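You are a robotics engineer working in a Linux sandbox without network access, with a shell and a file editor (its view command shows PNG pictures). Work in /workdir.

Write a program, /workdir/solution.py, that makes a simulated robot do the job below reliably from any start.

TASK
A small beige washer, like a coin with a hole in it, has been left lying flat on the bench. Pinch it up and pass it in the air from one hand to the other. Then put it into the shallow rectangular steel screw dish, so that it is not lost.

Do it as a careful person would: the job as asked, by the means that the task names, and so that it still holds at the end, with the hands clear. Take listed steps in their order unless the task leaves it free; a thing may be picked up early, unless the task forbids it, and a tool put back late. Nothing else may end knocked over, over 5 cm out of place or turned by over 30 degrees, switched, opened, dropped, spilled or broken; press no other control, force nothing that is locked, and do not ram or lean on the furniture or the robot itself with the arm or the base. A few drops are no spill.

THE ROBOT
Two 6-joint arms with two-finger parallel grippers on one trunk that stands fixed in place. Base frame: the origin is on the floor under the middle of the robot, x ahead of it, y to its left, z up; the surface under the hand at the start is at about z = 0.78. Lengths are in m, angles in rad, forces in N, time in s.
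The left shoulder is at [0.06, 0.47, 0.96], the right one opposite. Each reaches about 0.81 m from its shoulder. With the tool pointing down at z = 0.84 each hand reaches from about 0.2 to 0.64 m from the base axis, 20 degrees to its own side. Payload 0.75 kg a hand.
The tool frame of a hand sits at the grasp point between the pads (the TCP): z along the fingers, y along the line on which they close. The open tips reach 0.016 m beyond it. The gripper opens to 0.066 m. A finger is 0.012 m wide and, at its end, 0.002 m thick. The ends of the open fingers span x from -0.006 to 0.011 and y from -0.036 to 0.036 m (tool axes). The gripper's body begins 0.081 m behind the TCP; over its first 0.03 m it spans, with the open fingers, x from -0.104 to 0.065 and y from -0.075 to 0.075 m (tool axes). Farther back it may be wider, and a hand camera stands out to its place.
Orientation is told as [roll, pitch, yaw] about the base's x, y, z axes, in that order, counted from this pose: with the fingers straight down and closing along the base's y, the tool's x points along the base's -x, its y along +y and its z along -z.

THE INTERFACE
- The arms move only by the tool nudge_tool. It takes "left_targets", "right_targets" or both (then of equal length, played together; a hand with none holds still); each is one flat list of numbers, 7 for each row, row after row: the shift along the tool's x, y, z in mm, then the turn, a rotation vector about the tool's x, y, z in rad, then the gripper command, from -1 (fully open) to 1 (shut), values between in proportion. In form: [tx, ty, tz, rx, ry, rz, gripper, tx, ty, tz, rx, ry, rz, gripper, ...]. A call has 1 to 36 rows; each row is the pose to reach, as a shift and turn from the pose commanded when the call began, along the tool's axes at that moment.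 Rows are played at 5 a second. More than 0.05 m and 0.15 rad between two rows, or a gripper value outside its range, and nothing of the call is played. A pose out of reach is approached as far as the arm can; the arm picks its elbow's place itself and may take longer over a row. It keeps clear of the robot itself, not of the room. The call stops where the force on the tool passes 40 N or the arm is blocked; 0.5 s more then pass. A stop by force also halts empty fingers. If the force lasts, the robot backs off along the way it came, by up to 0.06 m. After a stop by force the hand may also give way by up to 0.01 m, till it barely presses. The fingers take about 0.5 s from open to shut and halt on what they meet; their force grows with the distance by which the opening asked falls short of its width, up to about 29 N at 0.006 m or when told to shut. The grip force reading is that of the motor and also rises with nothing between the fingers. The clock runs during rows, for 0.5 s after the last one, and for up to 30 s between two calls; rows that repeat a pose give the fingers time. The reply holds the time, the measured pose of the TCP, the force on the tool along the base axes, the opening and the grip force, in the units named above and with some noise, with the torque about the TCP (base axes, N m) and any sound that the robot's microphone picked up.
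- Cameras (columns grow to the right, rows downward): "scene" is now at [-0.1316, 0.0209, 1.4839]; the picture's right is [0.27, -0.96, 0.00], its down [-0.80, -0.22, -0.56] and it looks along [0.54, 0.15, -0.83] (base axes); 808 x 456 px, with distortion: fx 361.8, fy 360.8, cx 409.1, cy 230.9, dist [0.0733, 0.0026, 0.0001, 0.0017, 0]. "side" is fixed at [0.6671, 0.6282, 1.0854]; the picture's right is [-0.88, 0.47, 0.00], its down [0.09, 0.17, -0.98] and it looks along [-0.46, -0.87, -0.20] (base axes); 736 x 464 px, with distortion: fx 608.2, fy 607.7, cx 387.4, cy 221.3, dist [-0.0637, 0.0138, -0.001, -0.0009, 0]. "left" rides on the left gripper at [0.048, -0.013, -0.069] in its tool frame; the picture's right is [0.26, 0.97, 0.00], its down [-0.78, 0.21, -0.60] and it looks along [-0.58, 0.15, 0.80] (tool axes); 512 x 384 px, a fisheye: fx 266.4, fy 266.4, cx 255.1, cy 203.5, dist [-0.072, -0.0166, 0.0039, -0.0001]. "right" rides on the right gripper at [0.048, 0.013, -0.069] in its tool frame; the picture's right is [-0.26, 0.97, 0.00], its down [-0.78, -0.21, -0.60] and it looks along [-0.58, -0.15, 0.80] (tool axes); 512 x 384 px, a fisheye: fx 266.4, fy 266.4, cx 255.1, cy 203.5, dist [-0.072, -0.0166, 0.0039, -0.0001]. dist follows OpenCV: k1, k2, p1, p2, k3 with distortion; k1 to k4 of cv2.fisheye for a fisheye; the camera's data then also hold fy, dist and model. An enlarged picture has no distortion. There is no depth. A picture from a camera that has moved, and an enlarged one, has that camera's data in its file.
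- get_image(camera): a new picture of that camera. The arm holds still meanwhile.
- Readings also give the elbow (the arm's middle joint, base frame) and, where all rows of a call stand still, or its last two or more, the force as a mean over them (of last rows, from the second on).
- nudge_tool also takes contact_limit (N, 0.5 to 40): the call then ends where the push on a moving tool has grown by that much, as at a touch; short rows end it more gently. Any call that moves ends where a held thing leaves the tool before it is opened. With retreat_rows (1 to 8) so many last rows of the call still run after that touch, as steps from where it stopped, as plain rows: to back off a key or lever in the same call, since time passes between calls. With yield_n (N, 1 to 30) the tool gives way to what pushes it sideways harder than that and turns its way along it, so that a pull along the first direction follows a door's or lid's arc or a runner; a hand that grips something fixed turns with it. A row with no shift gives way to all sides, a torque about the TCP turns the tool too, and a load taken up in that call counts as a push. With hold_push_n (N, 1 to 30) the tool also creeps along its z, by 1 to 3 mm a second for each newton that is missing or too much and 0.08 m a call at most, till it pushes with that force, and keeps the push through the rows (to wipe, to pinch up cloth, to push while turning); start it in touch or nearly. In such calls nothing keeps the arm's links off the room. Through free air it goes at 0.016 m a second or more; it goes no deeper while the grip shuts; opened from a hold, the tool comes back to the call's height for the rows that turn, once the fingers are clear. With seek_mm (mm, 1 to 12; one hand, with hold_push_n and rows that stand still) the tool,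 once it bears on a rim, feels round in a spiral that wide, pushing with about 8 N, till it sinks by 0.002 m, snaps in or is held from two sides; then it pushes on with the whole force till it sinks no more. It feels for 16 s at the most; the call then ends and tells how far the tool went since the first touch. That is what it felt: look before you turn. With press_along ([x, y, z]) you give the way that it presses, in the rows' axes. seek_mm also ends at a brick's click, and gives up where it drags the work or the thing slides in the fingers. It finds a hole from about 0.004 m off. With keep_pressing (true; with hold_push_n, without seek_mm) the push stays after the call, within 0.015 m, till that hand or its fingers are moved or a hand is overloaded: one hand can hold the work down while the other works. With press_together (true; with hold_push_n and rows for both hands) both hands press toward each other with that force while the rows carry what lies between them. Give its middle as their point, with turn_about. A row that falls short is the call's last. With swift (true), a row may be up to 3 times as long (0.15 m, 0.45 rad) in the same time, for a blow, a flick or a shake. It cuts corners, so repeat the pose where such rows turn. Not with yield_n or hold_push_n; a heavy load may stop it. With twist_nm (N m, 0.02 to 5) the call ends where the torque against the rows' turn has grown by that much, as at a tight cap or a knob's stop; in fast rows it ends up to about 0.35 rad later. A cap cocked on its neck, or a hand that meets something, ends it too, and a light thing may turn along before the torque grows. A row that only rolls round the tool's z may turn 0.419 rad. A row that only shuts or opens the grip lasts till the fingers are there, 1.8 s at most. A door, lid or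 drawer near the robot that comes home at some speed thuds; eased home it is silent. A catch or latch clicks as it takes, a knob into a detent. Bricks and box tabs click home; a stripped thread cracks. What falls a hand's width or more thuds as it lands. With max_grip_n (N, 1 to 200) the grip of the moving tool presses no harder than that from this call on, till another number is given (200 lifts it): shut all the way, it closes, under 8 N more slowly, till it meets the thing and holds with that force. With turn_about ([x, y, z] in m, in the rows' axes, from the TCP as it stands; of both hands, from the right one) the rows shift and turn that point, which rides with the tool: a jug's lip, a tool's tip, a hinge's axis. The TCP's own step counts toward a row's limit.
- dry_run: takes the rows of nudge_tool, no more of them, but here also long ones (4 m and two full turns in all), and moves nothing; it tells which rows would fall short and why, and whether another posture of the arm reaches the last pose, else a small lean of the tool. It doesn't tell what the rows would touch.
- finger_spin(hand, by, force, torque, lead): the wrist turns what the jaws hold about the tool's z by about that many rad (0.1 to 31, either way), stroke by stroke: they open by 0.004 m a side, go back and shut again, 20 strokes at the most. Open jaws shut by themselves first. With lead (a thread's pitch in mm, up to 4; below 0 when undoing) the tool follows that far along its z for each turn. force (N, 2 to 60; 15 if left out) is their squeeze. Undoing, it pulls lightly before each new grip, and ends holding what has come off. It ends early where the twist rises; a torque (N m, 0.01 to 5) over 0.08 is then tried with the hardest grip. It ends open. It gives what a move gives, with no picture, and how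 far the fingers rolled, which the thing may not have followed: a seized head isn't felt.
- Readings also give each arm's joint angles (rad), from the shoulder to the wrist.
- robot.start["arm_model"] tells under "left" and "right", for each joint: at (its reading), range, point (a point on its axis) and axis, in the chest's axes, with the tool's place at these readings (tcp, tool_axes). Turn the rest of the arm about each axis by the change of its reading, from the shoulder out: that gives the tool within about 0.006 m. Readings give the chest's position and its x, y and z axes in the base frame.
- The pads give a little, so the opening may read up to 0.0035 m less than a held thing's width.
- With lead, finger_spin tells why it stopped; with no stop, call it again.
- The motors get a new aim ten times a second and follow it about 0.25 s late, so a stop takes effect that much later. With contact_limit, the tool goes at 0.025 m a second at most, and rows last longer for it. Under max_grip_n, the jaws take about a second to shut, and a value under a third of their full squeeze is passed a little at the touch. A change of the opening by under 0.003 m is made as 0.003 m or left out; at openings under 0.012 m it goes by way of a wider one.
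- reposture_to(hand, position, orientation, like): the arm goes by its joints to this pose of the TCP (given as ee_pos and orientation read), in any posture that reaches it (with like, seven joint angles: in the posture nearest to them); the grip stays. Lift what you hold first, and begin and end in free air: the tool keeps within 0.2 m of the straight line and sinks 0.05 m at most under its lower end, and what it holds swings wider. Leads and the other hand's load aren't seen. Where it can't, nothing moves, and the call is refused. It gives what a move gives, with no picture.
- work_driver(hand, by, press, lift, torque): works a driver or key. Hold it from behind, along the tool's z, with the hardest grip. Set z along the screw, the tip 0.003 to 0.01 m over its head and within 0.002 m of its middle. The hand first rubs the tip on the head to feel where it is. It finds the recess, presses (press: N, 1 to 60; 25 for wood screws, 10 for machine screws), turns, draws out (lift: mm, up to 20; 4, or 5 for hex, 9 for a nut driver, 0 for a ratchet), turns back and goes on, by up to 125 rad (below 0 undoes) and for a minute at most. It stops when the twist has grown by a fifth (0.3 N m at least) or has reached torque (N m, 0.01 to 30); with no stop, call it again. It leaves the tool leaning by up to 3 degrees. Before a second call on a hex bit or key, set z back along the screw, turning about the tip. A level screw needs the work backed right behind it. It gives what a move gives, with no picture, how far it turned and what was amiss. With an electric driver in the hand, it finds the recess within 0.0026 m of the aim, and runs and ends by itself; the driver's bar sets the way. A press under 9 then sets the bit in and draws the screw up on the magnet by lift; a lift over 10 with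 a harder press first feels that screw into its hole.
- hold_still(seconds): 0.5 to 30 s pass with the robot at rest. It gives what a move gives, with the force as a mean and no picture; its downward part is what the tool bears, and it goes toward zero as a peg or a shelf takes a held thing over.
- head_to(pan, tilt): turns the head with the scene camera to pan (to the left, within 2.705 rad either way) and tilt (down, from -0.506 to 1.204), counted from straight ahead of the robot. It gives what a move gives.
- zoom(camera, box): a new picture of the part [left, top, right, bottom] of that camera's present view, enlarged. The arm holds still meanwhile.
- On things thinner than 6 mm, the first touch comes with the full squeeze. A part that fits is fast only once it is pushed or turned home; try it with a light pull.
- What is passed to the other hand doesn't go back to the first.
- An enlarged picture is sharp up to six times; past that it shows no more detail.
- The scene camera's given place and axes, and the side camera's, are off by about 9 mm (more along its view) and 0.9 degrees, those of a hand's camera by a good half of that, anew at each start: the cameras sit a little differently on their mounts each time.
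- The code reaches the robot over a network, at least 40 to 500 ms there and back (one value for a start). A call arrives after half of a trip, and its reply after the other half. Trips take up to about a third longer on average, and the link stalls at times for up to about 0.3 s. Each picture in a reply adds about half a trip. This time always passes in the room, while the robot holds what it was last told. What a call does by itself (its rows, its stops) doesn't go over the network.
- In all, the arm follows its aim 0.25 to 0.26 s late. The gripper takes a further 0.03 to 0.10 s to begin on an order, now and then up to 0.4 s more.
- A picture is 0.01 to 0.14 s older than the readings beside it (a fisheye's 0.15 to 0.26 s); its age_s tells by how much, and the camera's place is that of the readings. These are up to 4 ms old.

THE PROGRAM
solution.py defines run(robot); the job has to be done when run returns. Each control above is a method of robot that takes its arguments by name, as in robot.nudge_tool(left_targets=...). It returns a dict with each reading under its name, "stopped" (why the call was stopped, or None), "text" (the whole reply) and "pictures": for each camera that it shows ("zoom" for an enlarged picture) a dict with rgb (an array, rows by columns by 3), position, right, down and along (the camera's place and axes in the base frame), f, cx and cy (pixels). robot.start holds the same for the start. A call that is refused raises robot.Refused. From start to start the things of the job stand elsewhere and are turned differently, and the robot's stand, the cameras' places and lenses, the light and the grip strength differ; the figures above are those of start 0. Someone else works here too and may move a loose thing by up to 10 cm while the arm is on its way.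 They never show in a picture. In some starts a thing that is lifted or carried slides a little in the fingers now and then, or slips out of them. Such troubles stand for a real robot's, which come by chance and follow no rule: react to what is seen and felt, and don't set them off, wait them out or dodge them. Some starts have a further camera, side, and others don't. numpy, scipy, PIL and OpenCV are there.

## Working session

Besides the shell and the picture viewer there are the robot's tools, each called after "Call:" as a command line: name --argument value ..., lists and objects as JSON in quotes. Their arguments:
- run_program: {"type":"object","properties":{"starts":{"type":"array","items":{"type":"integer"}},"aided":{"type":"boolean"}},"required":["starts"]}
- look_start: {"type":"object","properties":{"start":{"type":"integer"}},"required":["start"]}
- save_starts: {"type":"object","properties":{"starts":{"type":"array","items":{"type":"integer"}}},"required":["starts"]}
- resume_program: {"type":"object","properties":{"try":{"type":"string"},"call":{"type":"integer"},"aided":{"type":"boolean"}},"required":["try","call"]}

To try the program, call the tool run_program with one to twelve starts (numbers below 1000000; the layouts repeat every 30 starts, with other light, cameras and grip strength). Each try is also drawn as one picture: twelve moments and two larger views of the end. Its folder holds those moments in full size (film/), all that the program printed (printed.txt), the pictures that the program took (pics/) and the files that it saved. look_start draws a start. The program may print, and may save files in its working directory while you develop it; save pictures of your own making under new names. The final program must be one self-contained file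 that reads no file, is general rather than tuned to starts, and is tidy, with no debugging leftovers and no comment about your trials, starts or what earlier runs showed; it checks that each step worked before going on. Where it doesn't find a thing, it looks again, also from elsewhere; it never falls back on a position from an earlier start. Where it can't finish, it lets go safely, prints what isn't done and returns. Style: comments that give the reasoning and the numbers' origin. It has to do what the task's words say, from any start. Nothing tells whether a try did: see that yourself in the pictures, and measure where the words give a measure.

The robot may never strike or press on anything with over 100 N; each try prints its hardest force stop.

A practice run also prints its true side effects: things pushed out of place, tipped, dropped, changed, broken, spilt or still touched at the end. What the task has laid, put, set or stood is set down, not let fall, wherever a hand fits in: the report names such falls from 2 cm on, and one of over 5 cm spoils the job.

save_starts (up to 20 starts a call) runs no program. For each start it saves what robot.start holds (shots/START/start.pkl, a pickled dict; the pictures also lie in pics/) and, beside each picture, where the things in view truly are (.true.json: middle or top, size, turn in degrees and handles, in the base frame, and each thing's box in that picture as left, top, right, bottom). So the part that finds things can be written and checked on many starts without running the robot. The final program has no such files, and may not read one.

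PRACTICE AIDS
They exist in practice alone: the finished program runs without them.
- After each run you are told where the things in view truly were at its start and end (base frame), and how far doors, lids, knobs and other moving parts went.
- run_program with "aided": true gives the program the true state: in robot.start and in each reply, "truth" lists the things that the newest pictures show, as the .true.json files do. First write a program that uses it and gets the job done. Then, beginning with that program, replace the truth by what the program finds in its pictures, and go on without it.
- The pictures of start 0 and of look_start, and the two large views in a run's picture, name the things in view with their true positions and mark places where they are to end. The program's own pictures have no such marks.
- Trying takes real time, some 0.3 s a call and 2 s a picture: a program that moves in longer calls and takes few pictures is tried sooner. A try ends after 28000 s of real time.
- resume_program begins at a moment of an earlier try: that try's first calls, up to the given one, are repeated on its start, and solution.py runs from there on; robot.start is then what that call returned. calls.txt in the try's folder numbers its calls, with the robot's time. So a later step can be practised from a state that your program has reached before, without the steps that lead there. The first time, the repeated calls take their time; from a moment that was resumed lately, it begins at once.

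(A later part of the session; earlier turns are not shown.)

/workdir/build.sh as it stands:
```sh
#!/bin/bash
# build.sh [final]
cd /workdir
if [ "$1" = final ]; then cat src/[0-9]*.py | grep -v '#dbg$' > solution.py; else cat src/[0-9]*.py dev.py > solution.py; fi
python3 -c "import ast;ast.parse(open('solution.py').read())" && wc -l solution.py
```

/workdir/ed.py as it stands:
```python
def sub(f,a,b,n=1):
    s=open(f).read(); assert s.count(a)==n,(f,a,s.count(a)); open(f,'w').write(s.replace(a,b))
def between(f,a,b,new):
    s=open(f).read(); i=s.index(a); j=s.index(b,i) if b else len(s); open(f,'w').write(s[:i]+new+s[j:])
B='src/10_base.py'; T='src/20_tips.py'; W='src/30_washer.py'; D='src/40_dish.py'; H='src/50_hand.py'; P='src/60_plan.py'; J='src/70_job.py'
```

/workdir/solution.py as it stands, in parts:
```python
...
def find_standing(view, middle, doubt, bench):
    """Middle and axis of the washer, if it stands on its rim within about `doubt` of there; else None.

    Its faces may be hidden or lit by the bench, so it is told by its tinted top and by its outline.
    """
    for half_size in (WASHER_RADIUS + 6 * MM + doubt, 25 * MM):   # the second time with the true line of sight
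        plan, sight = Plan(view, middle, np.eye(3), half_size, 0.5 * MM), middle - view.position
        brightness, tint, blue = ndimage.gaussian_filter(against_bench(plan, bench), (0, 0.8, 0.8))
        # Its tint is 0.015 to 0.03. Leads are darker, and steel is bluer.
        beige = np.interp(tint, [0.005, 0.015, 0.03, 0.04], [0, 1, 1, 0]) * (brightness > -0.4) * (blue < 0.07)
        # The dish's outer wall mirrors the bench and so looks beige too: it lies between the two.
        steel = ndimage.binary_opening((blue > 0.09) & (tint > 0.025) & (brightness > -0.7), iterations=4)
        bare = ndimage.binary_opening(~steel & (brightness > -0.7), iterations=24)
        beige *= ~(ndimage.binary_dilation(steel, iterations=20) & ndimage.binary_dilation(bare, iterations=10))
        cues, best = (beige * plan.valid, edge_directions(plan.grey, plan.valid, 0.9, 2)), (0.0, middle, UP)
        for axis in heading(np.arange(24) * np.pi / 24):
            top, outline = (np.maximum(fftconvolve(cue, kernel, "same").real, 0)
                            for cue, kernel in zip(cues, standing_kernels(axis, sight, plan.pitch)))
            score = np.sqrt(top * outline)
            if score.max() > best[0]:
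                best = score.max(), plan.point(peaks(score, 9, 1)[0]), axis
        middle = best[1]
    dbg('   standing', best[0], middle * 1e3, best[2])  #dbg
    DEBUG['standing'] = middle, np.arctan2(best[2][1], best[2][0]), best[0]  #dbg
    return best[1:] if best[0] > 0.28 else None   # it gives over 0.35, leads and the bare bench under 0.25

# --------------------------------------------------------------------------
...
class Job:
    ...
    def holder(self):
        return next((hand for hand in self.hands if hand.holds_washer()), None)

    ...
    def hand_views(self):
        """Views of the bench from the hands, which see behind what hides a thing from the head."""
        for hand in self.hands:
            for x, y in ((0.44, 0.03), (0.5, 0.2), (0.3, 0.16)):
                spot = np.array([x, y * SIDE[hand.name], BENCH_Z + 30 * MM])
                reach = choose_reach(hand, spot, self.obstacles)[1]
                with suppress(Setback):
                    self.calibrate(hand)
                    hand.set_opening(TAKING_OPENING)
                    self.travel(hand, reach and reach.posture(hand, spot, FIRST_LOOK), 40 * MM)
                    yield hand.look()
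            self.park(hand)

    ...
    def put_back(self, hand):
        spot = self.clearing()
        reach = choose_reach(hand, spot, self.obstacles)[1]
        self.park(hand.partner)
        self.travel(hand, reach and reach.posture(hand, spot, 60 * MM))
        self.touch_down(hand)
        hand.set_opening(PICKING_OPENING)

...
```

```bash
cd /workdir && cat > e8.py <<'E'
from ed import *
sub(W, '''    return best[1:] if best[0] > 0.28 else None   # it gives over 0.35, leads and the bare bench under 0.25
''', '''    return best[1:] if best[0] > 0.33 else None   # it gives over 0.35, the bench 0.25 and the dish's corner 0.3
''')
sub(J, '''        with suppress(Setback):
            if self.holder():
                self.put_back(self.holder())
        for hand in self.hands:
            with suppress(Setback):
''', '''        with suppress(Setback, self.robot.Refused):
            if self.holder():
                self.put_back(self.holder())
        for hand in self.hands:
            with suppress(Setback, self.robot.Refused):
''')
E
python3 e8.py; ./build.sh final; awk 'length>120 {print FILENAME": "FNR": "length}' solution.py; grep -n "dbg\|DEBUG\|case(" solution.py
cat > unused.py <<'E'
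import ast,collections
src=open('solution.py').read(); t=ast.parse(src)
loads=collections.Counter(n.id for n in ast.walk(t) if isinstance(n,ast.Name) and isinstance(n.ctx,ast.Load))
attrs=collections.Counter(n.attr for n in ast.walk(t) if isinstance(n,ast.Attribute) and isinstance(n.ctx,ast.Load))
for n in ast.walk(t):
    if isinstance(n,(ast.FunctionDef,ast.ClassDef)) and not n.name.startswith('__') and not loads[n.name] and not attrs[n.name]: print('unused def',n.name)
    if isinstance(n,ast.Attribute) and isinstance(n.ctx,ast.Store) and not attrs[n.attr]: print('unused attr',n.attr)
    if isinstance(n,(ast.Import,ast.ImportFrom)):
        for a in n.names:
            if not loads[(a.asname or a.name)]: print('unused import',a.name)
    if isinstance(n,ast.FunctionDef):
        l={m.id for m in ast.walk(n) if isinstance(m,ast.Name) and isinstance(m.ctx,ast.Load)}
        s={m.id for m in ast.walk(n) if isinstance(m,ast.Name) and isinstance(m.ctx,ast.Store)}|{a.arg for a in n.args.args}
        for x in s-l-{'_','self'}: print('unused local',n.name,x)
for n in t.body:
    if isinstance(n,ast.Assign):
        for m in ast.walk(n):
            if isinstance(m,ast.Name) and isinstance(m.ctx,ast.Store) and not loads[m.id]: print('unused const',m.id)
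E
python3 unused.py; rm -rf src_v8; cp -r src src_v8; cp solution.py final_v8.py
```

```text
1537 solution.py
unused attr lean
```

Call:
run_program --starts '[112,113,114,115,116,117,118,119,120,121,122,123]'

```text
start 112: the program ran to its end; ended at 172 s after 88 calls; force stops 0; side effects: none; picture: runs/036_start112/film.png
truly, at the start (base frame, m): washer middle [0.37, 0.05, 0.781], turned -24.0 degrees; screw dish top [0.49, 0.0, 0.783], turned -90.0 degrees; fan rotor middle [0.397, -0.26, 0.885], turned to -0.0 degrees (shut 0.0, open 360.0); battery middle [0.3, -0.062, 0.787], turned 5.0 degrees; scorched fuse middle [0.321, -0.13, 0.783], turned -60.0 degrees; fume fan switch middle [0.359, -0.215, 0.802], turned to -12.0 degrees (shut -12.0, open 12.0); fume fan middle [0.4, -0.26, 0.867], turned -90.0 degrees; battery middle [0.3, 0.012, 0.787], turned -10.0 degrees; black test lead middle [0.349, 0.189, 0.789]; screw dish middle [0.49, 0.0, 0.787], turned -90.0 degrees; red meter plug middle [0.351, 0.359, 0.812], turned -84.0 degrees; black meter plug middle [0.338, 0.358, 0.812], turned -84.0 degrees; red test lead middle [0.317, 0.319, 0.793]; fork terminal middle [0.46, 0.292, 0.785], turned -90.0 degrees; black test probe middle [0.511, 0.26, 0.785], turned -148.0 degrees; multimeter dial middle [0.381, 0.388, 0.81], turned to 0.0 degrees (shut 0.0, open 324.0)
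truly, at the end (base frame, m): washer middle [0.493, 0.01, 0.785], turned 68.0 degrees; screw dish top [0.491, 0.0, 0.783], turned -90.0 degrees; fan rotor middle [0.397, -0.26, 0.885], turned to -0.0 degrees (shut 0.0, open 360.0); black meter plug middle [0.338, 0.358, 0.812], turned -84.0 degrees; red meter plug middle [0.351, 0.359, 0.812], turned -84.0 degrees; fume fan plug middle [0.44, -0.403, 0.88], turned -180.0 degrees; fume fan middle [0.4, -0.26, 0.867], turned -90.0 degrees; red test lead middle [0.317, 0.319, 0.793]; multimeter dial middle [0.381, 0.388, 0.81], turned to 0.0 degrees (shut 0.0, open 324.0); fume fan switch middle [0.359, -0.215, 0.802], turned to -12.0 degrees (shut -12.0, open 12.0); black test lead middle [0.349, 0.189, 0.789]; red test probe middle [0.391, 0.435, 0.81], turned -91.0 degrees; multimeter middle [0.386, 0.389, 0.794], turned -84.0 degrees; fume fan cord middle [0.429, -0.37, 0.802]; scorched fuse middle [0.321, -0.13, 0.783], turned -60.0 degrees; fork terminal middle [0.46, 0.292, 0.785], turned -90.0 degrees
truly, parts that move: fan rotor turns from 0 (shut) to 360 (open) degrees: -0 at the start, -0 to -0 on the way, -0 at the end; fume fan switch turns from -12 (shut) to 12 (open) degrees: -12 at the start, -12 to -12 on the way, -12 at the end; multimeter dial turns from 0 (shut) to 324 (open) degrees: 0 at the start, 0 to 0 on the way, 0 at the end; bench power supply switch turns from -12 (shut) to 12 (open) degrees: -12 at the start, -12 to -12 on the way, -12 at the end; voltage dial turns from 0 (shut) to 270 (open) degrees: 0 at the start, 0 to 0 on the way, 0 at the end; soldering station switch turns from -12 (shut) to 12 (open) degrees: -12 at the start, -12 to -12 on the way, -12 at the end
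Setback: the washer is no longer where it was.
The washer was passed from hand to hand and lies in the dish.

start 113: the program ran to its end; ended at 343 s after 200 calls; force stops 0; side effects: none; picture: runs/036_start113/film.png
truly, at the start (base frame, m): washer middle [0.323, -0.076, 0.781], turned 16.0 degrees; screw dish top [0.49, -0.05, 0.783], turned -90.0 degrees; fan rotor middle [0.397, -0.31, 0.885], turned to -0.0 degrees (shut 0.0, open 360.0); black test lead middle [0.349, 0.139, 0.789]; battery middle [0.3, -0.038, 0.787], turned -10.0 degrees; fume fan middle [0.4, -0.31, 0.867], turned -90.0 degrees; battery middle [0.3, -0.112, 0.787], turned 5.0 degrees; fume fan switch middle [0.359, -0.265, 0.802], turned to -12.0 degrees (shut -12.0, open 12.0); scorched fuse middle [0.321, -0.18, 0.783], turned -60.0 degrees; red test lead middle [0.317, 0.269, 0.793]; black meter plug middle [0.338, 0.308, 0.812], turned -84.0 degrees; red meter plug middle [0.351, 0.309, 0.812], turned -84.0 degrees; screw dish middle [0.49, -0.05, 0.787], turned -90.0 degrees; fork terminal middle [0.46, 0.242, 0.785], turned -90.0 degrees; black test probe middle [0.511, 0.21, 0.785], turned -148.0 degrees; fume fan plug middle [0.44, -0.453, 0.88], turned 180.0 degrees
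truly, at the end (base frame, m): washer middle [0.502, -0.049, 0.785], turned -130.0 degrees; screw dish top [0.492, -0.051, 0.783], turned -90.0 degrees; fan rotor middle [0.397, -0.31, 0.885], turned to -0.0 degrees (shut 0.0, open 360.0); black meter plug middle [0.338, 0.308, 0.812], turned -84.0 degrees; fume fan middle [0.4, -0.31, 0.867], turned -90.0 degrees; red meter plug middle [0.351, 0.309, 0.812], turned -84.0 degrees; fume fan switch middle [0.359, -0.265, 0.802], turned to -12.0 degrees (shut -12.0, open 12.0); red test lead middle [0.317, 0.269, 0.793]; fume fan plug middle [0.44, -0.453, 0.88], turned 180.0 degrees; multimeter dial middle [0.381, 0.338, 0.81], turned to 0.0 degrees (shut 0.0, open 324.0); red test probe middle [0.391, 0.385, 0.81], turned -91.0 degrees; multimeter middle [0.386, 0.339, 0.794], turned -84.0 degrees; scorched fuse middle [0.321, -0.18, 0.783], turned -60.0 degrees; fume fan cord middle [0.429, -0.42, 0.802]; black test lead middle [0.349, 0.139, 0.789]; battery middle [0.3, -0.112, 0.787], turned 5.0 degrees
truly, parts that move: fan rotor turns from 0 (shut) to 360 (open) degrees: -0 at the start, -0 to -0 on the way, -0 at the end; fume fan switch turns from -12 (shut) to 12 (open) degrees: -12 at the start, -12 to -12 on the way, -12 at the end; multimeter dial turns from 0 (shut) to 324 (open) degrees: 0 at the start, 0 to 0 on the way, 0 at the end; bench power supply switch turns from -12 (shut) to 12 (open) degrees: -12 at the start, -12 to -12 on the way, -12 at the end; voltage dial turns from 0 (shut) to 270 (open) degrees: 0 at the start, 0 to 0 on the way, 0 at the end; soldering station switch turns from -12 (shut) to 12 (open) degrees: -12 at the start, -12 to -12 on the way, -12 at the end; temperature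 dial turns from 0 (shut) to 270 (open) degrees: 0 at the start, 0 to 0 on the way, 0 at the end
Setback: the left arm didn't finish its move (stopped in row 9 (left hand): the held thing left the tool; the commanded pose is now the measured one).
Setback: the washer is no longer where it was.
Setback: the washer was set down in the clearing, to be picked up anew.
Setback: the fingertips didn't come down beside the washer.
The washer was passed from hand to hand and lies in the dish.

start 114: the program ran to its end; ended at 156 s after 74 calls; force stops 0; side effects: none; picture: runs/036_start114/film.png
truly, at the start (base frame, m): washer middle [0.383, 0.023, 0.781], turned 86.0 degrees; screw dish top [0.49, 0.0, 0.783], turned -90.0 degrees; fan rotor middle [0.397, -0.26, 0.885], turned to -0.0 degrees (shut 0.0, open 360.0); scorched fuse middle [0.321, -0.13, 0.783], turned -60.0 degrees; battery middle [0.3, -0.062, 0.787], turned 5.0 degrees; fume fan switch middle [0.359, -0.215, 0.802], turned to -12.0 degrees (shut -12.0, open 12.0); fume fan middle [0.4, -0.26, 0.867], turned -90.0 degrees; battery middle [0.3, 0.012, 0.787], turned -10.0 degrees; screw dish middle [0.49, 0.0, 0.787], turned -90.0 degrees; black test lead middle [0.349, 0.189, 0.789]; bench power supply switch middle [0.564, -0.224, 0.814], turned to -12.0 degrees (shut -12.0, open 12.0); red test lead middle [0.317, 0.319, 0.793]; black meter plug middle [0.338, 0.358, 0.812], turned -84.0 degrees; red meter plug middle [0.351, 0.359, 0.812], turned -84.0 degrees; fume fan plug middle [0.44, -0.403, 0.88], turned 180.0 degrees; voltage dial middle [0.556, -0.278, 0.813], turned to 0.0 degrees (shut 0.0, open 270.0)
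truly, at the end (base frame, m): washer middle [0.497, 0.006, 0.785], turned -153.0 degrees; screw dish top [0.491, 0.0, 0.783], turned -90.0 degrees; fan rotor middle [0.397, -0.26, 0.885], turned to -0.0 degrees (shut 0.0, open 360.0); black meter plug middle [0.338, 0.358, 0.812], turned -84.0 degrees; red meter plug middle [0.351, 0.359, 0.812], turned -84.0 degrees; fume fan middle [0.4, -0.26, 0.867], turned -90.0 degrees; fume fan plug middle [0.44, -0.403, 0.88], turned 180.0 degrees; red test lead middle [0.317, 0.319, 0.793]; multimeter dial middle [0.381, 0.388, 0.81], turned to 0.0 degrees (shut 0.0, open 324.0); fume fan switch middle [0.359, -0.215, 0.802], turned to -12.0 degrees (shut -12.0, open 12.0); black test lead middle [0.349, 0.189, 0.789]; red test probe middle [0.391, 0.435, 0.81], turned -91.0 degrees; multimeter middle [0.386, 0.389, 0.794], turned -84.0 degrees; fume fan cord middle [0.429, -0.37, 0.802]; scorched fuse middle [0.321, -0.13, 0.783], turned -60.0 degrees; fork terminal middle [0.46, 0.292, 0.785], turned -90.0 degrees
truly, parts that move: fan rotor turns from 0 (shut) to 360 (open) degrees: -0 at the start, -0 to -0 on the way, -0 at the end; fume fan switch turns from -12 (shut) to 12 (open) degrees: -12 at the start, -12 to -12 on the way, -12 at the end; bench power supply switch turns from -12 (shut) to 12 (open) degrees: -12 at the start, -12 to -12 on the way, -12 at the end; voltage dial turns from 0 (shut) to 270 (open) degrees: 0 at the start, 0 to 0 on the way, 0 at the end; multimeter dial turns from 0 (shut) to 324 (open) degrees: 0 at the start, 0 to 0 on the way, 0 at the end; soldering station switch turns from -12 (shut) to 12 (open) degrees: -12 at the start, -12 to -12 on the way, -12 at the end; temperature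 dial turns from 0 (shut) to 270 (open) degrees: 0 at the start, 0 to 0 on the way, 0 at the end
The washer was passed from hand to hand and lies in the dish.

start 115: the program ran to its end; ended at 265 s after 125 calls; force stops 0; side effects: none; picture: runs/036_start115/film.png
truly, at the start (base frame, m): washer middle [0.513, 0.08, 0.781], turned -99.0 degrees; screw dish top [0.54, 0.0, 0.783], turned -90.0 degrees; scorched fuse middle [0.371, -0.13, 0.783], turned -60.0 degrees; battery middle [0.35, -0.062, 0.787], turned 5.0 degrees; fan rotor middle [0.447, -0.26, 0.885], turned to -0.0 degrees (shut 0.0, open 360.0); fume fan switch middle [0.409, -0.215, 0.802], turned to -12.0 degrees (shut -12.0, open 12.0); battery middle [0.35, 0.012, 0.787], turned -10.0 degrees; fume fan middle [0.45, -0.26, 0.867], turned -90.0 degrees; black test lead middle [0.399, 0.189, 0.789]; screw dish middle [0.54, 0.0, 0.787], turned -90.0 degrees; red test lead middle [0.367, 0.319, 0.793]; black meter plug middle [0.388, 0.358, 0.812], turned -84.0 degrees; red meter plug middle [0.401, 0.359, 0.812], turned -84.0 degrees; fume fan plug middle [0.49, -0.403, 0.88], turned 180.0 degrees; bench power supply switch middle [0.614, -0.224, 0.814], turned to -12.0 degrees (shut -12.0, open 12.0); fume fan cord middle [0.479, -0.37, 0.802]
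truly, at the end (base frame, m): washer middle [0.546, -0.021, 0.785], turned -77.0 degrees; screw dish top [0.543, -0.002, 0.783], turned -91.0 degrees; fan rotor middle [0.447, -0.26, 0.885], turned to -0.0 degrees (shut 0.0, open 360.0); black meter plug middle [0.388, 0.358, 0.812], turned -84.0 degrees; red meter plug middle [0.401, 0.359, 0.812], turned -84.0 degrees; red test lead middle [0.367, 0.319, 0.793]; fume fan middle [0.45, -0.26, 0.867], turned -90.0 degrees; fume fan plug middle [0.49, -0.403, 0.88], turned 180.0 degrees; fume fan switch middle [0.409, -0.215, 0.802], turned to -12.0 degrees (shut -12.0, open 12.0); multimeter dial middle [0.431, 0.388, 0.81], turned to 0.0 degrees (shut 0.0, open 324.0); black test lead middle [0.399, 0.189, 0.789]; red test probe middle [0.441, 0.435, 0.81], turned -91.0 degrees; multimeter middle [0.436, 0.389, 0.794], turned -84.0 degrees; scorched fuse middle [0.371, -0.13, 0.783], turned -60.0 degrees; fume fan cord middle [0.479, -0.37, 0.802]; fork terminal middle [0.51, 0.292, 0.785], turned -90.0 degrees
truly, parts that move: fan rotor turns from 0 (shut) to 360 (open) degrees: -0 at the start, -0 to -0 on the way, -0 at the end; fume fan switch turns from -12 (shut) to 12 (open) degrees: -12 at the start, -12 to -12 on the way, -12 at the end; bench power supply switch turns from -12 (shut) to 12 (open) degrees: -12 at the start, -12 to -12 on the way, -12 at the end; multimeter dial turns from 0 (shut) to 324 (open) degrees: 0 at the start, 0 to 0 on the way, 0 at the end; lighter lever slides from 0 (shut) to 3 (open) mm: -0 at the start, -0 to -0 on the way, -0 at the end; soldering station switch turns from -12 (shut) to 12 (open) degrees: -12 at the start, -12 to -12 on the way, -12 at the end; temperature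 dial turns from 0 (shut) to 270 (open) degrees: 0 at the start, 0 to 0 on the way, 0 at the end; voltage dial turns from 0 (shut) to 270 (open) degrees: 0 at the start, 0 to 0 on the way, 0 at the end
Setback: the left arm didn't finish its move (stopped in row 5 (left hand): the held thing left the tool; the commanded pose is now the measured one).
The washer was passed from hand to hand and lies in the dish.

start 116: the program ran to its end; ended at 154 s after 77 calls; force stops 0; side effects: none; picture: runs/036_start116/film.png
truly, at the start (base frame, m): washer middle [0.365, 0.063, 0.781], turned 44.0 degrees; screw dish top [0.44, 0.0, 0.783], turned -90.0 degrees; fan rotor middle [0.347, -0.26, 0.885], turned to -0.0 degrees (shut 0.0, open 360.0); fume fan middle [0.35, -0.26, 0.867], turned -90.0 degrees; fume fan switch middle [0.309, -0.215, 0.802], turned to -12.0 degrees (shut -12.0, open 12.0); scorched fuse middle [0.271, -0.13, 0.783], turned -60.0 degrees; battery middle [0.25, -0.062, 0.787], turned 5.0 degrees; battery middle [0.25, 0.012, 0.787], turned -10.0 degrees; screw dish middle [0.44, 0.0, 0.787], turned -90.0 degrees; bench power supply switch middle [0.514, -0.224, 0.814], turned to -12.0 degrees (shut -12.0, open 12.0); voltage dial middle [0.506, -0.278, 0.813], turned to 0.0 degrees (shut 0.0, open 270.0); black test lead middle [0.299, 0.189, 0.789]; fume fan plug middle [0.39, -0.403, 0.88], turned 180.0 degrees; soldering iron cord middle [0.573, -0.081, 0.785]; fume fan cord middle [0.379, -0.37, 0.802]; bench power supply middle [0.572, -0.26, 0.835], turned -90.0 degrees
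truly, at the end (base frame, m): washer middle [0.449, 0.002, 0.785], turned 74.0 degrees; screw dish top [0.441, -0.001, 0.783], turned -90.0 degrees; fan rotor middle [0.347, -0.26, 0.885], turned to -0.0 degrees (shut 0.0, open 360.0); fume fan plug middle [0.39, -0.403, 0.88], turned 180.0 degrees; fume fan middle [0.35, -0.26, 0.867], turned -90.0 degrees; black meter plug middle [0.288, 0.358, 0.812], turned -84.0 degrees; red meter plug middle [0.301, 0.359, 0.812], turned -84.0 degrees; red test lead middle [0.267, 0.319, 0.793]; multimeter dial middle [0.331, 0.388, 0.81], turned to 0.0 degrees (shut 0.0, open 324.0); fume fan switch middle [0.309, -0.215, 0.802], turned to -12.0 degrees (shut -12.0, open 12.0); red test probe middle [0.341, 0.435, 0.81], turned -91.0 degrees; multimeter middle [0.336, 0.389, 0.794], turned -84.0 degrees; black test lead middle [0.299, 0.189, 0.789]; fume fan cord middle [0.379, -0.37, 0.802]; fork terminal middle [0.41, 0.292, 0.785], turned -90.0 degrees; scorched fuse middle [0.271, -0.13, 0.783], turned -60.0 degrees
truly, parts that move: fan rotor turns from 0 (shut) to 360 (open) degrees: -0 at the start, -0 to -0 on the way, -0 at the end; fume fan switch turns from -12 (shut) to 12 (open) degrees: -12 at the start, -12 to -12 on the way, -12 at the end; bench power supply switch turns from -12 (shut) to 12 (open) degrees: -12 at the start, -12 to -12 on the way, -12 at the end; voltage dial turns from 0 (shut) to 270 (open) degrees: 0 at the start, 0 to 0 on the way, 0 at the end; multimeter dial turns from 0 (shut) to 324 (open) degrees: 0 at the start, 0 to 0 on the way, 0 at the end; soldering station switch turns from -12 (shut) to 12 (open) degrees: -12 at the start, -12 to -12 on the way, -12 at the end
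The washer was passed from hand to hand and lies in the dish.

start 117: the program ran to its end; ended at 183 s after 101 calls; force stops 0; side effects: none; picture: runs/036_start117/film.png
truly, at the start (base frame, m): washer middle [0.32, -0.132, 0.781], turned -12.0 degrees; screw dish top [0.44, 0.0, 0.783], turned -90.0 degrees; fan rotor middle [0.347, -0.26, 0.885], turned to -0.0 degrees (shut 0.0, open 360.0); fume fan plug middle [0.39, -0.403, 0.88], turned 180.0 degrees; fume fan middle [0.35, -0.26, 0.867], turned -90.0 degrees; fume fan cord middle [0.379, -0.37, 0.802]; screw dish middle [0.44, 0.0, 0.787], turned -90.0 degrees; battery middle [0.25, 0.012, 0.787], turned -10.0 degrees; fume fan switch middle [0.309, -0.215, 0.802], turned to -12.0 degrees (shut -12.0, open 12.0); voltage dial middle [0.506, -0.278, 0.813], turned to 0.0 degrees (shut 0.0, open 270.0); black test lead middle [0.299, 0.189, 0.789]; bench power supply switch middle [0.514, -0.224, 0.814], turned to -12.0 degrees (shut -12.0, open 12.0); battery middle [0.25, -0.062, 0.787], turned 5.0 degrees; bench power supply middle [0.572, -0.26, 0.835], turned -90.0 degrees; scorched fuse middle [0.271, -0.13, 0.783], turned -60.0 degrees; bench power supply plug middle [0.62, -0.403, 0.88], turned 180.0 degrees
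truly, at the end (base frame, m): washer middle [0.446, 0.01, 0.785], turned 1.0 degrees; screw dish top [0.441, 0.0, 0.783], turned -90.0 degrees; fan rotor middle [0.347, -0.26, 0.885], turned to -0.0 degrees (shut 0.0, open 360.0); fume fan plug middle [0.39, -0.403, 0.88], turned 180.0 degrees; fume fan middle [0.35, -0.26, 0.867], turned -90.0 degrees; black meter plug middle [0.288, 0.358, 0.812], turned -84.0 degrees; red meter plug middle [0.301, 0.359, 0.812], turned -84.0 degrees; red test lead middle [0.267, 0.319, 0.793]; multimeter dial middle [0.331, 0.388, 0.81], turned to 0.0 degrees (shut 0.0, open 324.0); fume fan switch middle [0.309, -0.215, 0.802], turned to -12.0 degrees (shut -12.0, open 12.0); red test probe middle [0.341, 0.435, 0.81], turned -91.0 degrees; multimeter middle [0.336, 0.389, 0.794], turned -84.0 degrees; fume fan cord middle [0.379, -0.37, 0.802]; black test lead middle [0.299, 0.189, 0.789]; fork terminal middle [0.41, 0.292, 0.785], turned -90.0 degrees; scorched fuse middle [0.271, -0.13, 0.783], turned -60.0 degrees
truly, parts that move: fan rotor turns from 0 (shut) to 360 (open) degrees: -0 at the start, -0 to -0 on the way, -0 at the end; fume fan switch turns from -12 (shut) to 12 (open) degrees: -12 at the start, -12 to -12 on the way, -12 at the end; voltage dial turns from 0 (shut) to 270 (open) degrees: 0 at the start, 0 to 0 on the way, 0 at the end; bench power supply switch turns from -12 (shut) to 12 (open) degrees: -12 at the start, -12 to -12 on the way, -12 at the end; multimeter dial turns from 0 (shut) to 324 (open) degrees: 0 at the start, 0 to 0 on the way, 0 at the end; soldering station switch turns from -12 (shut) to 12 (open) degrees: -12 at the start, -12 to -12 on the way, -12 at the end
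Setback: the right arm didn't finish its move (stopped in row 15 (right hand): the held thing left the tool; the commanded pose is now the measured one).
The washer was passed from hand to hand and lies in the dish.

start 118: the program ran to its end; ended at 162 s after 91 calls; force stops 0; side effects: none; picture: runs/036_start118/film.png
truly, at the start (base frame, m): washer middle [0.349, -0.137, 0.781], turned 75.0 degrees; screw dish top [0.49, -0.05, 0.783], turned -90.0 degrees; fan rotor middle [0.397, -0.31, 0.885], turned to -0.0 degrees (shut 0.0, open 360.0); fume fan middle [0.4, -0.31, 0.867], turned -90.0 degrees; fume fan plug middle [0.44, -0.453, 0.88], turned 180.0 degrees; fume fan switch middle [0.359, -0.265, 0.802], turned to -12.0 degrees (shut -12.0, open 12.0); bench power supply switch middle [0.564, -0.274, 0.814], turned to -12.0 degrees (shut -12.0, open 12.0); voltage dial middle [0.556, -0.328, 0.813], turned to 0.0 degrees (shut 0.0, open 270.0); fume fan cord middle [0.429, -0.42, 0.802]; battery middle [0.3, -0.038, 0.787], turned -10.0 degrees; scorched fuse middle [0.321, -0.18, 0.783], turned -60.0 degrees; bench power supply middle [0.622, -0.31, 0.835], turned -90.0 degrees; black test lead middle [0.349, 0.139, 0.789]; battery middle [0.3, -0.112, 0.787], turned 5.0 degrees; bench power supply plug middle [0.67, -0.453, 0.88], turned 180.0 degrees; screw dish middle [0.49, -0.05, 0.787], turned -90.0 degrees
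truly, at the end (base frame, m): washer middle [0.486, -0.031, 0.785], turned 53.0 degrees; screw dish top [0.49, -0.049, 0.783], turned -90.0 degrees; fan rotor middle [0.397, -0.31, 0.885], turned to -0.0 degrees (shut 0.0, open 360.0); black meter plug middle [0.338, 0.308, 0.812], turned -84.0 degrees; fume fan middle [0.4, -0.31, 0.867], turned -90.0 degrees; red meter plug middle [0.351, 0.309, 0.812], turned -84.0 degrees; red test lead middle [0.317, 0.269, 0.793]; fume fan switch middle [0.359, -0.265, 0.802], turned to -12.0 degrees (shut -12.0, open 12.0); multimeter dial middle [0.381, 0.338, 0.81], turned to 0.0 degrees (shut 0.0, open 324.0); fume fan plug middle [0.44, -0.453, 0.88], turned 180.0 degrees; red test probe middle [0.391, 0.385, 0.81], turned -91.0 degrees; multimeter middle [0.386, 0.339, 0.794], turned -84.0 degrees; scorched fuse middle [0.321, -0.18, 0.783], turned -60.0 degrees; black test lead middle [0.349, 0.139, 0.789]; fume fan cord middle [0.429, -0.42, 0.802]; battery middle [0.3, -0.112, 0.787], turned 5.0 degrees
truly, parts that move: fan rotor turns from 0 (shut) to 360 (open) degrees: -0 at the start, -0 to -0 on the way, -0 at the end; fume fan switch turns from -12 (shut) to 12 (open) degrees: -12 at the start, -12 to -12 on the way, -12 at the end; bench power supply switch turns from -12 (shut) to 12 (open) degrees: -12 at the start, -12 to -12 on the way, -12 at the end; voltage dial turns from 0 (shut) to 270 (open) degrees: 0 at the start, 0 to 0 on the way, 0 at the end; multimeter dial turns from 0 (shut) to 324 (open) degrees: 0 at the start, 0 to 0 on the way, 0 at the end; soldering station switch turns from -12 (shut) to 12 (open) degrees: -12 at the start, -12 to -12 on the way, -12 at the end
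Setback: the washer is no longer where it was.
Setback: the dish isn't where it was last seen.
The washer was passed from hand to hand and lies in the dish.

start 119: the program ran to its end; ended at 205 s after 100 calls; force stops 0; side effects: none; picture: runs/036_start119/film.png
truly, at the start (base frame, m): washer middle [0.407, -0.094, 0.781], turned 12.0 degrees; screw dish top [0.49, 0.0, 0.783], turned -90.0 degrees; fan rotor middle [0.397, -0.26, 0.885], turned to -0.0 degrees (shut 0.0, open 360.0); fume fan middle [0.4, -0.26, 0.867], turned -90.0 degrees; fume fan switch middle [0.359, -0.215, 0.802], turned to -12.0 degrees (shut -12.0, open 12.0); scorched fuse middle [0.321, -0.13, 0.783], turned -60.0 degrees; black test lead middle [0.349, 0.189, 0.789]; battery middle [0.3, -0.062, 0.787], turned 5.0 degrees; fume fan plug middle [0.44, -0.403, 0.88], turned 180.0 degrees; battery middle [0.3, 0.012, 0.787], turned -10.0 degrees; bench power supply switch middle [0.564, -0.224, 0.814], turned to -12.0 degrees (shut -12.0, open 12.0); voltage dial middle [0.556, -0.278, 0.813], turned to 0.0 degrees (shut 0.0, open 270.0); fume fan cord middle [0.429, -0.37, 0.802]; screw dish middle [0.49, 0.0, 0.787], turned -90.0 degrees; bench power supply middle [0.622, -0.26, 0.835], turned -90.0 degrees; red test lead middle [0.317, 0.319, 0.793]
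truly, at the end (base frame, m): washer middle [0.491, 0.008, 0.785], turned -1.0 degrees; screw dish top [0.49, 0.0, 0.783], turned -90.0 degrees; fan rotor middle [0.397, -0.26, 0.885], turned to -0.0 degrees (shut 0.0, open 360.0); black meter plug middle [0.338, 0.358, 0.812], turned -84.0 degrees; fume fan middle [0.4, -0.26, 0.867], turned -90.0 degrees; red meter plug middle [0.351, 0.359, 0.812], turned -84.0 degrees; fume fan plug middle [0.44, -0.403, 0.88], turned 180.0 degrees; red test lead middle [0.317, 0.319, 0.793]; fume fan switch middle [0.359, -0.215, 0.802], turned to -12.0 degrees (shut -12.0, open 12.0); multimeter dial middle [0.381, 0.388, 0.81], turned to 0.0 degrees (shut 0.0, open 324.0); red test probe middle [0.391, 0.435, 0.81], turned -91.0 degrees; multimeter middle [0.386, 0.389, 0.794], turned -84.0 degrees; black test lead middle [0.349, 0.189, 0.789]; fume fan cord middle [0.429, -0.37, 0.802]; scorched fuse middle [0.321, -0.13, 0.783], turned -60.0 degrees; fork terminal middle [0.46, 0.292, 0.785], turned -90.0 degrees
truly, parts that move: fan rotor turns from 0 (shut) to 360 (open) degrees: -0 at the start, -0 to -0 on the way, -0 at the end; fume fan switch turns from -12 (shut) to 12 (open) degrees: -12 at the start, -12 to -12 on the way, -12 at the end; bench power supply switch turns from -12 (shut) to 12 (open) degrees: -12 at the start, -12 to -12 on the way, -12 at the end; voltage dial turns from 0 (shut) to 270 (open) degrees: 0 at the start, 0 to 0 on the way, 0 at the end; multimeter dial turns from 0 (shut) to 324 (open) degrees: 0 at the start, 0 to 0 on the way, 0 at the end; soldering station switch turns from -12 (shut) to 12 (open) degrees: -12 at the start, -12 to -12 on the way, -12 at the end
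Setback: the right arm didn't finish its move (stopped in row 18 (right hand): the held thing left the tool; the commanded pose is now the measured one).
The washer was passed from hand to hand and lies in the dish.

start 120: the program ran to its end; ended at 166 s after 74 calls; force stops 0; side effects: none; picture: runs/036_start120/film.png
truly, at the start (base frame, m): washer middle [0.36, 0.011, 0.781], turned 112.0 degrees; screw dish top [0.49, 0.0, 0.783], turned -90.0 degrees; black test lead middle [0.349, 0.189, 0.789]; fan rotor middle [0.397, -0.26, 0.885], turned to -0.0 degrees (shut 0.0, open 360.0); battery middle [0.3, 0.012, 0.787], turned -10.0 degrees; red test lead middle [0.317, 0.319, 0.793]; battery middle [0.3, -0.062, 0.787], turned 5.0 degrees; scorched fuse middle [0.321, -0.13, 0.783], turned -60.0 degrees; fume fan switch middle [0.359, -0.215, 0.802], turned to -12.0 degrees (shut -12.0, open 12.0); fume fan middle [0.4, -0.26, 0.867], turned -90.0 degrees; black meter plug middle [0.338, 0.358, 0.812], turned -84.0 degrees; red meter plug middle [0.351, 0.359, 0.812], turned -84.0 degrees; fork terminal middle [0.46, 0.292, 0.785], turned -90.0 degrees; black test probe middle [0.511, 0.26, 0.785], turned -148.0 degrees; screw dish middle [0.49, 0.0, 0.787], turned -90.0 degrees; multimeter dial middle [0.381, 0.388, 0.81], turned to 0.0 degrees (shut 0.0, open 324.0)
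truly, at the end (base frame, m): washer middle [0.489, 0.013, 0.785], turned -153.0 degrees; screw dish top [0.49, 0.0, 0.783], turned -90.0 degrees; fan rotor middle [0.397, -0.26, 0.885], turned to -0.0 degrees (shut 0.0, open 360.0); fume fan plug middle [0.44, -0.403, 0.88], turned -180.0 degrees; fume fan middle [0.4, -0.26, 0.867], turned -90.0 degrees; black meter plug middle [0.338, 0.358, 0.812], turned -84.0 degrees; red meter plug middle [0.351, 0.359, 0.812], turned -84.0 degrees; red test lead middle [0.317, 0.319, 0.793]; fume fan switch middle [0.359, -0.215, 0.802], turned to -12.0 degrees (shut -12.0, open 12.0); multimeter dial middle [0.381, 0.388, 0.81], turned to 0.0 degrees (shut 0.0, open 324.0); red test probe middle [0.391, 0.435, 0.81], turned -91.0 degrees; black test lead middle [0.349, 0.189, 0.789]; multimeter middle [0.386, 0.389, 0.794], turned -84.0 degrees; fume fan cord middle [0.429, -0.37, 0.802]; scorched fuse middle [0.321, -0.13, 0.783], turned -60.0 degrees; fork terminal middle [0.46, 0.292, 0.785], turned -90.0 degrees
truly, parts that move: fan rotor turns from 0 (shut) to 360 (open) degrees: -0 at the start, -0 to -0 on the way, -0 at the end; fume fan switch turns from -12 (shut) to 12 (open) degrees: -12 at the start, -12 to -12 on the way, -12 at the end; multimeter dial turns from 0 (shut) to 324 (open) degrees: 0 at the start, 0 to 0 on the way, 0 at the end; bench power supply switch turns from -12 (shut) to 12 (open) degrees: -12 at the start, -12 to -12 on the way, -12 at the end; soldering station switch turns from -12 (shut) to 12 (open) degrees: -12 at the start, -12 to -12 on the way, -12 at the end
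The washer was passed from hand to hand and lies in the dish.

start 121: the program ran to its end; ended at 154 s after 77 calls; force stops 0; side effects: none; picture: runs/036_start121/film.png
truly, at the start (base frame, m): washer middle [0.385, -0.109, 0.781], turned -84.0 degrees; screw dish top [0.49, 0.0, 0.783], turned -90.0 degrees; fan rotor middle [0.397, -0.26, 0.885], turned to -0.0 degrees (shut 0.0, open 360.0); black test lead middle [0.349, 0.189, 0.789]; battery middle [0.3, 0.012, 0.787], turned -10.0 degrees; fume fan middle [0.4, -0.26, 0.867], turned -90.0 degrees; fume fan switch middle [0.359, -0.215, 0.802], turned to -12.0 degrees (shut -12.0, open 12.0); scorched fuse middle [0.321, -0.13, 0.783], turned -60.0 degrees; battery middle [0.3, -0.062, 0.787], turned 5.0 degrees; red test lead middle [0.317, 0.319, 0.793]; screw dish middle [0.49, 0.0, 0.787], turned -90.0 degrees; black meter plug middle [0.338, 0.358, 0.812], turned -84.0 degrees; red meter plug middle [0.351, 0.359, 0.812], turned -84.0 degrees; black test probe middle [0.511, 0.26, 0.785], turned -148.0 degrees; fork terminal middle [0.46, 0.292, 0.785], turned -90.0 degrees; fume fan plug middle [0.44, -0.403, 0.88], turned 180.0 degrees
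truly, at the end (base frame, m): washer middle [0.506, 0.0, 0.785], turned -144.0 degrees; screw dish top [0.49, 0.0, 0.783], turned -90.0 degrees; fan rotor middle [0.397, -0.26, 0.885], turned to -0.0 degrees (shut 0.0, open 360.0); fume fan plug middle [0.44, -0.403, 0.88], turned 180.0 degrees; black meter plug middle [0.338, 0.358, 0.812], turned -84.0 degrees; fume fan middle [0.4, -0.26, 0.867], turned -90.0 degrees; red meter plug middle [0.351, 0.359, 0.812], turned -84.0 degrees; red test lead middle [0.317, 0.319, 0.793]; fume fan switch middle [0.359, -0.215, 0.802], turned to -12.0 degrees (shut -12.0, open 12.0); multimeter dial middle [0.381, 0.388, 0.81], turned to 0.0 degrees (shut 0.0, open 324.0); red test probe middle [0.391, 0.435, 0.81], turned -91.0 degrees; black test lead middle [0.349, 0.189, 0.789]; multimeter middle [0.386, 0.389, 0.794], turned -84.0 degrees; fume fan cord middle [0.429, -0.37, 0.802]; scorched fuse middle [0.321, -0.13, 0.783], turned -60.0 degrees; fork terminal middle [0.46, 0.292, 0.785], turned -90.0 degrees
truly, parts that move: fan rotor turns from 0 (shut) to 360 (open) degrees: -0 at the start, -0 to -0 on the way, -0 at the end; fume fan switch turns from -12 (shut) to 12 (open) degrees: -12 at the start, -12 to -12 on the way, -12 at the end; bench power supply switch turns from -12 (shut) to 12 (open) degrees: -12 at the start, -12 to -12 on the way, -12 at the end; multimeter dial turns from 0 (shut) to 324 (open) degrees: 0 at the start, 0 to 0 on the way, 0 at the end; soldering station switch turns from -12 (shut) to 12 (open) degrees: -12 at the start, -12 to -12 on the way, -12 at the end; temperature dial turns from 0 (shut) to 270 (open) degrees: 0 at the start, 0 to 0 on the way, 0 at the end
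The washer was passed from hand to hand and lies in the dish.

start 122: the program ran to its end; ended at 132 s after 75 calls; force stops 0; side effects: none; picture: runs/036_start122/film.png
truly, at the start (base frame, m): washer middle [0.379, 0.011, 0.781], turned -48.0 degrees; screw dish top [0.49, 0.0, 0.783], turned -90.0 degrees; black test lead middle [0.349, 0.189, 0.789]; fan rotor middle [0.397, -0.26, 0.885], turned to -0.0 degrees (shut 0.0, open 360.0); battery middle [0.3, -0.062, 0.787], turned 5.0 degrees; scorched fuse middle [0.321, -0.13, 0.783], turned -60.0 degrees; red test lead middle [0.317, 0.319, 0.793]; black meter plug middle [0.338, 0.358, 0.812], turned -84.0 degrees; red meter plug middle [0.351, 0.359, 0.812], turned -84.0 degrees; fume fan switch middle [0.359, -0.215, 0.802], turned to -12.0 degrees (shut -12.0, open 12.0); battery middle [0.3, 0.012, 0.787], turned -10.0 degrees; fume fan middle [0.4, -0.26, 0.867], turned -90.0 degrees; fork terminal middle [0.46, 0.292, 0.785], turned -90.0 degrees; multimeter dial middle [0.381, 0.388, 0.81], turned to 0.0 degrees (shut 0.0, open 324.0); black test probe middle [0.511, 0.26, 0.785], turned -148.0 degrees; multimeter middle [0.386, 0.389, 0.794], turned -84.0 degrees
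truly, at the end (base frame, m): washer middle [0.5, 0.004, 0.785], turned -118.0 degrees; screw dish top [0.49, 0.0, 0.783], turned -90.0 degrees; fan rotor middle [0.397, -0.26, 0.885], turned to -0.0 degrees (shut 0.0, open 360.0); black meter plug middle [0.338, 0.358, 0.812], turned -84.0 degrees; red meter plug middle [0.351, 0.359, 0.812], turned -84.0 degrees; red test lead middle [0.317, 0.319, 0.793]; fume fan middle [0.4, -0.26, 0.867], turned -90.0 degrees; fume fan plug middle [0.44, -0.403, 0.88], turned 180.0 degrees; multimeter dial middle [0.381, 0.388, 0.81], turned to 0.0 degrees (shut 0.0, open 324.0); fume fan switch middle [0.359, -0.215, 0.802], turned to -12.0 degrees (shut -12.0, open 12.0); red test probe middle [0.391, 0.435, 0.81], turned -91.0 degrees; multimeter middle [0.386, 0.389, 0.794], turned -84.0 degrees; black test lead middle [0.349, 0.189, 0.789]; fume fan cord middle [0.429, -0.37, 0.802]; scorched fuse middle [0.321, -0.13, 0.783], turned -60.0 degrees; fork terminal middle [0.46, 0.292, 0.785], turned -90.0 degrees
truly, parts that move: fan rotor turns from 0 (shut) to 360 (open) degrees: -0 at the start, -0 to -0 on the way, -0 at the end; fume fan switch turns from -12 (shut) to 12 (open) degrees: -12 at the start, -12 to -12 on the way, -12 at the end; multimeter dial turns from 0 (shut) to 324 (open) degrees: 0 at the start, 0 to 0 on the way, 0 at the end; bench power supply switch turns from -12 (shut) to 12 (open) degrees: -12 at the start, -12 to -12 on the way, -12 at the end; soldering station switch turns from -12 (shut) to 12 (open) degrees: -12 at the start, -12 to -12 on the way, -12 at the end
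The washer was passed from hand to hand and lies in the dish.

start 123: the program ran to its end; ended at 170 s after 86 calls; force stops 0; side effects: none; picture: runs/036_start123/film.png
truly, at the start (base frame, m): washer middle [0.354, -0.065, 0.781], turned 173.0 degrees; screw dish top [0.49, 0.0, 0.783], turned -90.0 degrees; fan rotor middle [0.397, -0.26, 0.885], turned to -0.0 degrees (shut 0.0, open 360.0); fume fan middle [0.4, -0.26, 0.867], turned -90.0 degrees; fume fan switch middle [0.359, -0.215, 0.802], turned to -12.0 degrees (shut -12.0, open 12.0); scorched fuse middle [0.321, -0.13, 0.783], turned -60.0 degrees; battery middle [0.3, -0.062, 0.787], turned 5.0 degrees; battery middle [0.3, 0.012, 0.787], turned -10.0 degrees; black test lead middle [0.349, 0.189, 0.789]; fume fan plug middle [0.44, -0.403, 0.88], turned -180.0 degrees; red test lead middle [0.317, 0.319, 0.793]; screw dish middle [0.49, 0.0, 0.787], turned -90.0 degrees; bench power supply switch middle [0.564, -0.224, 0.814], turned to -12.0 degrees (shut -12.0, open 12.0); black meter plug middle [0.338, 0.358, 0.812], turned -84.0 degrees; red meter plug middle [0.351, 0.359, 0.812], turned -84.0 degrees; fume fan cord middle [0.429, -0.37, 0.802]
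truly, at the end (base frame, m): washer middle [0.492, -0.015, 0.785], turned -68.0 degrees; screw dish top [0.488, -0.003, 0.783], turned -90.0 degrees; fan rotor middle [0.397, -0.26, 0.885], turned to -0.0 degrees (shut 0.0, open 360.0); black meter plug middle [0.338, 0.358, 0.812], turned -84.0 degrees; red meter plug middle [0.351, 0.359, 0.812], turned -84.0 degrees; fume fan plug middle [0.44, -0.403, 0.88], turned -180.0 degrees; fume fan middle [0.4, -0.26, 0.867], turned -90.0 degrees; red test lead middle [0.317, 0.319, 0.793]; multimeter dial middle [0.381, 0.388, 0.81], turned to 0.0 degrees (shut 0.0, open 324.0); fume fan switch middle [0.359, -0.215, 0.802], turned to -12.0 degrees (shut -12.0, open 12.0); red test probe middle [0.391, 0.435, 0.81], turned -91.0 degrees; multimeter middle [0.386, 0.389, 0.794], turned -84.0 degrees; black test lead middle [0.349, 0.189, 0.789]; fume fan cord middle [0.429, -0.37, 0.802]; scorched fuse middle [0.321, -0.13, 0.783], turned -60.0 degrees; fork terminal middle [0.46, 0.292, 0.785], turned -90.0 degrees
truly, parts that move: fan rotor turns from 0 (shut) to 360 (open) degrees: -0 at the start, -0 to -0 on the way, -0 at the end; fume fan switch turns from -12 (shut) to 12 (open) degrees: -12 at the start, -12 to -12 on the way, -12 at the end; bench power supply switch turns from -12 (shut) to 12 (open) degrees: -12 at the start, -12 to -12 on the way, -12 at the end; multimeter dial turns from 0 (shut) to 324 (open) degrees: 0 at the start, 0 to 0 on the way, 0 at the end; voltage dial turns from 0 (shut) to 270 (open) degrees: 0 at the start, 0 to 0 on the way, 0 at the end; soldering station switch turns from -12 (shut) to 12 (open) degrees: -12 at the start, -12 to -12 on the way, -12 at the end
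Setback: the washer is no longer where it was.
The washer was passed from hand to hand and lies in the dish.
```

```bash
cd /workdir && head -5 runs/036_start115/calls.txt | cut -c1-200; grep -n "stopp\|held" runs/036_start115/calls.txt | cut -c1-200 | head; ls runs/036_start115 runs/036_start115/film; ls runs/036_start115/pics | grep png | tr '\n' ' '
```

```text
1 2.8 s nudge_tool
2 6.2 s nudge_tool
3 7.8 s head_to
4 8.2 s get_image
5 8.7 s zoom
runs/036_start115:
calls.txt
film
film.png
pics
printed.txt
solution.py

runs/036_start115/film:
00_0s.png
01_13s.png
02_33s.png
03_51s.png
04_72s.png
05_94s.png
06_113s.png
07_134s.png
08_158s.png
09_194s.png
10_232s.png
11_265s.png
000_left.png 000_right.png 000_scene.png 000_side.png 005_scene.png 006_zoom.png 010_zoom.png 012_zoom.png 018_zoom.png 020_zoom.png 025_zoom.png 027_zoom.png 030_zoom.png 037_zoom.png 045_zoom.png 053_scene.png 054_zoom.png 058_zoom.png 060_zoom.png 063_zoom.png 065_zoom.png 068_zoom.png 075_zoom.png 078_zoom.png 081_zoom.png 084_zoom.png 087_zoom.png 089_zoom.png 095_zoom.png 103_zoom.png 109_zoom.png 112_zoom.png 115_zoom.png 117_zoom.png 119_zoom.png 121_zoom.png 124_zoom.png 129_zoom.png 136_zoom.png 138_right.png 139_zoom.png 141_right.png 149_right.png 153_right.png 154_zoom.png 
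```

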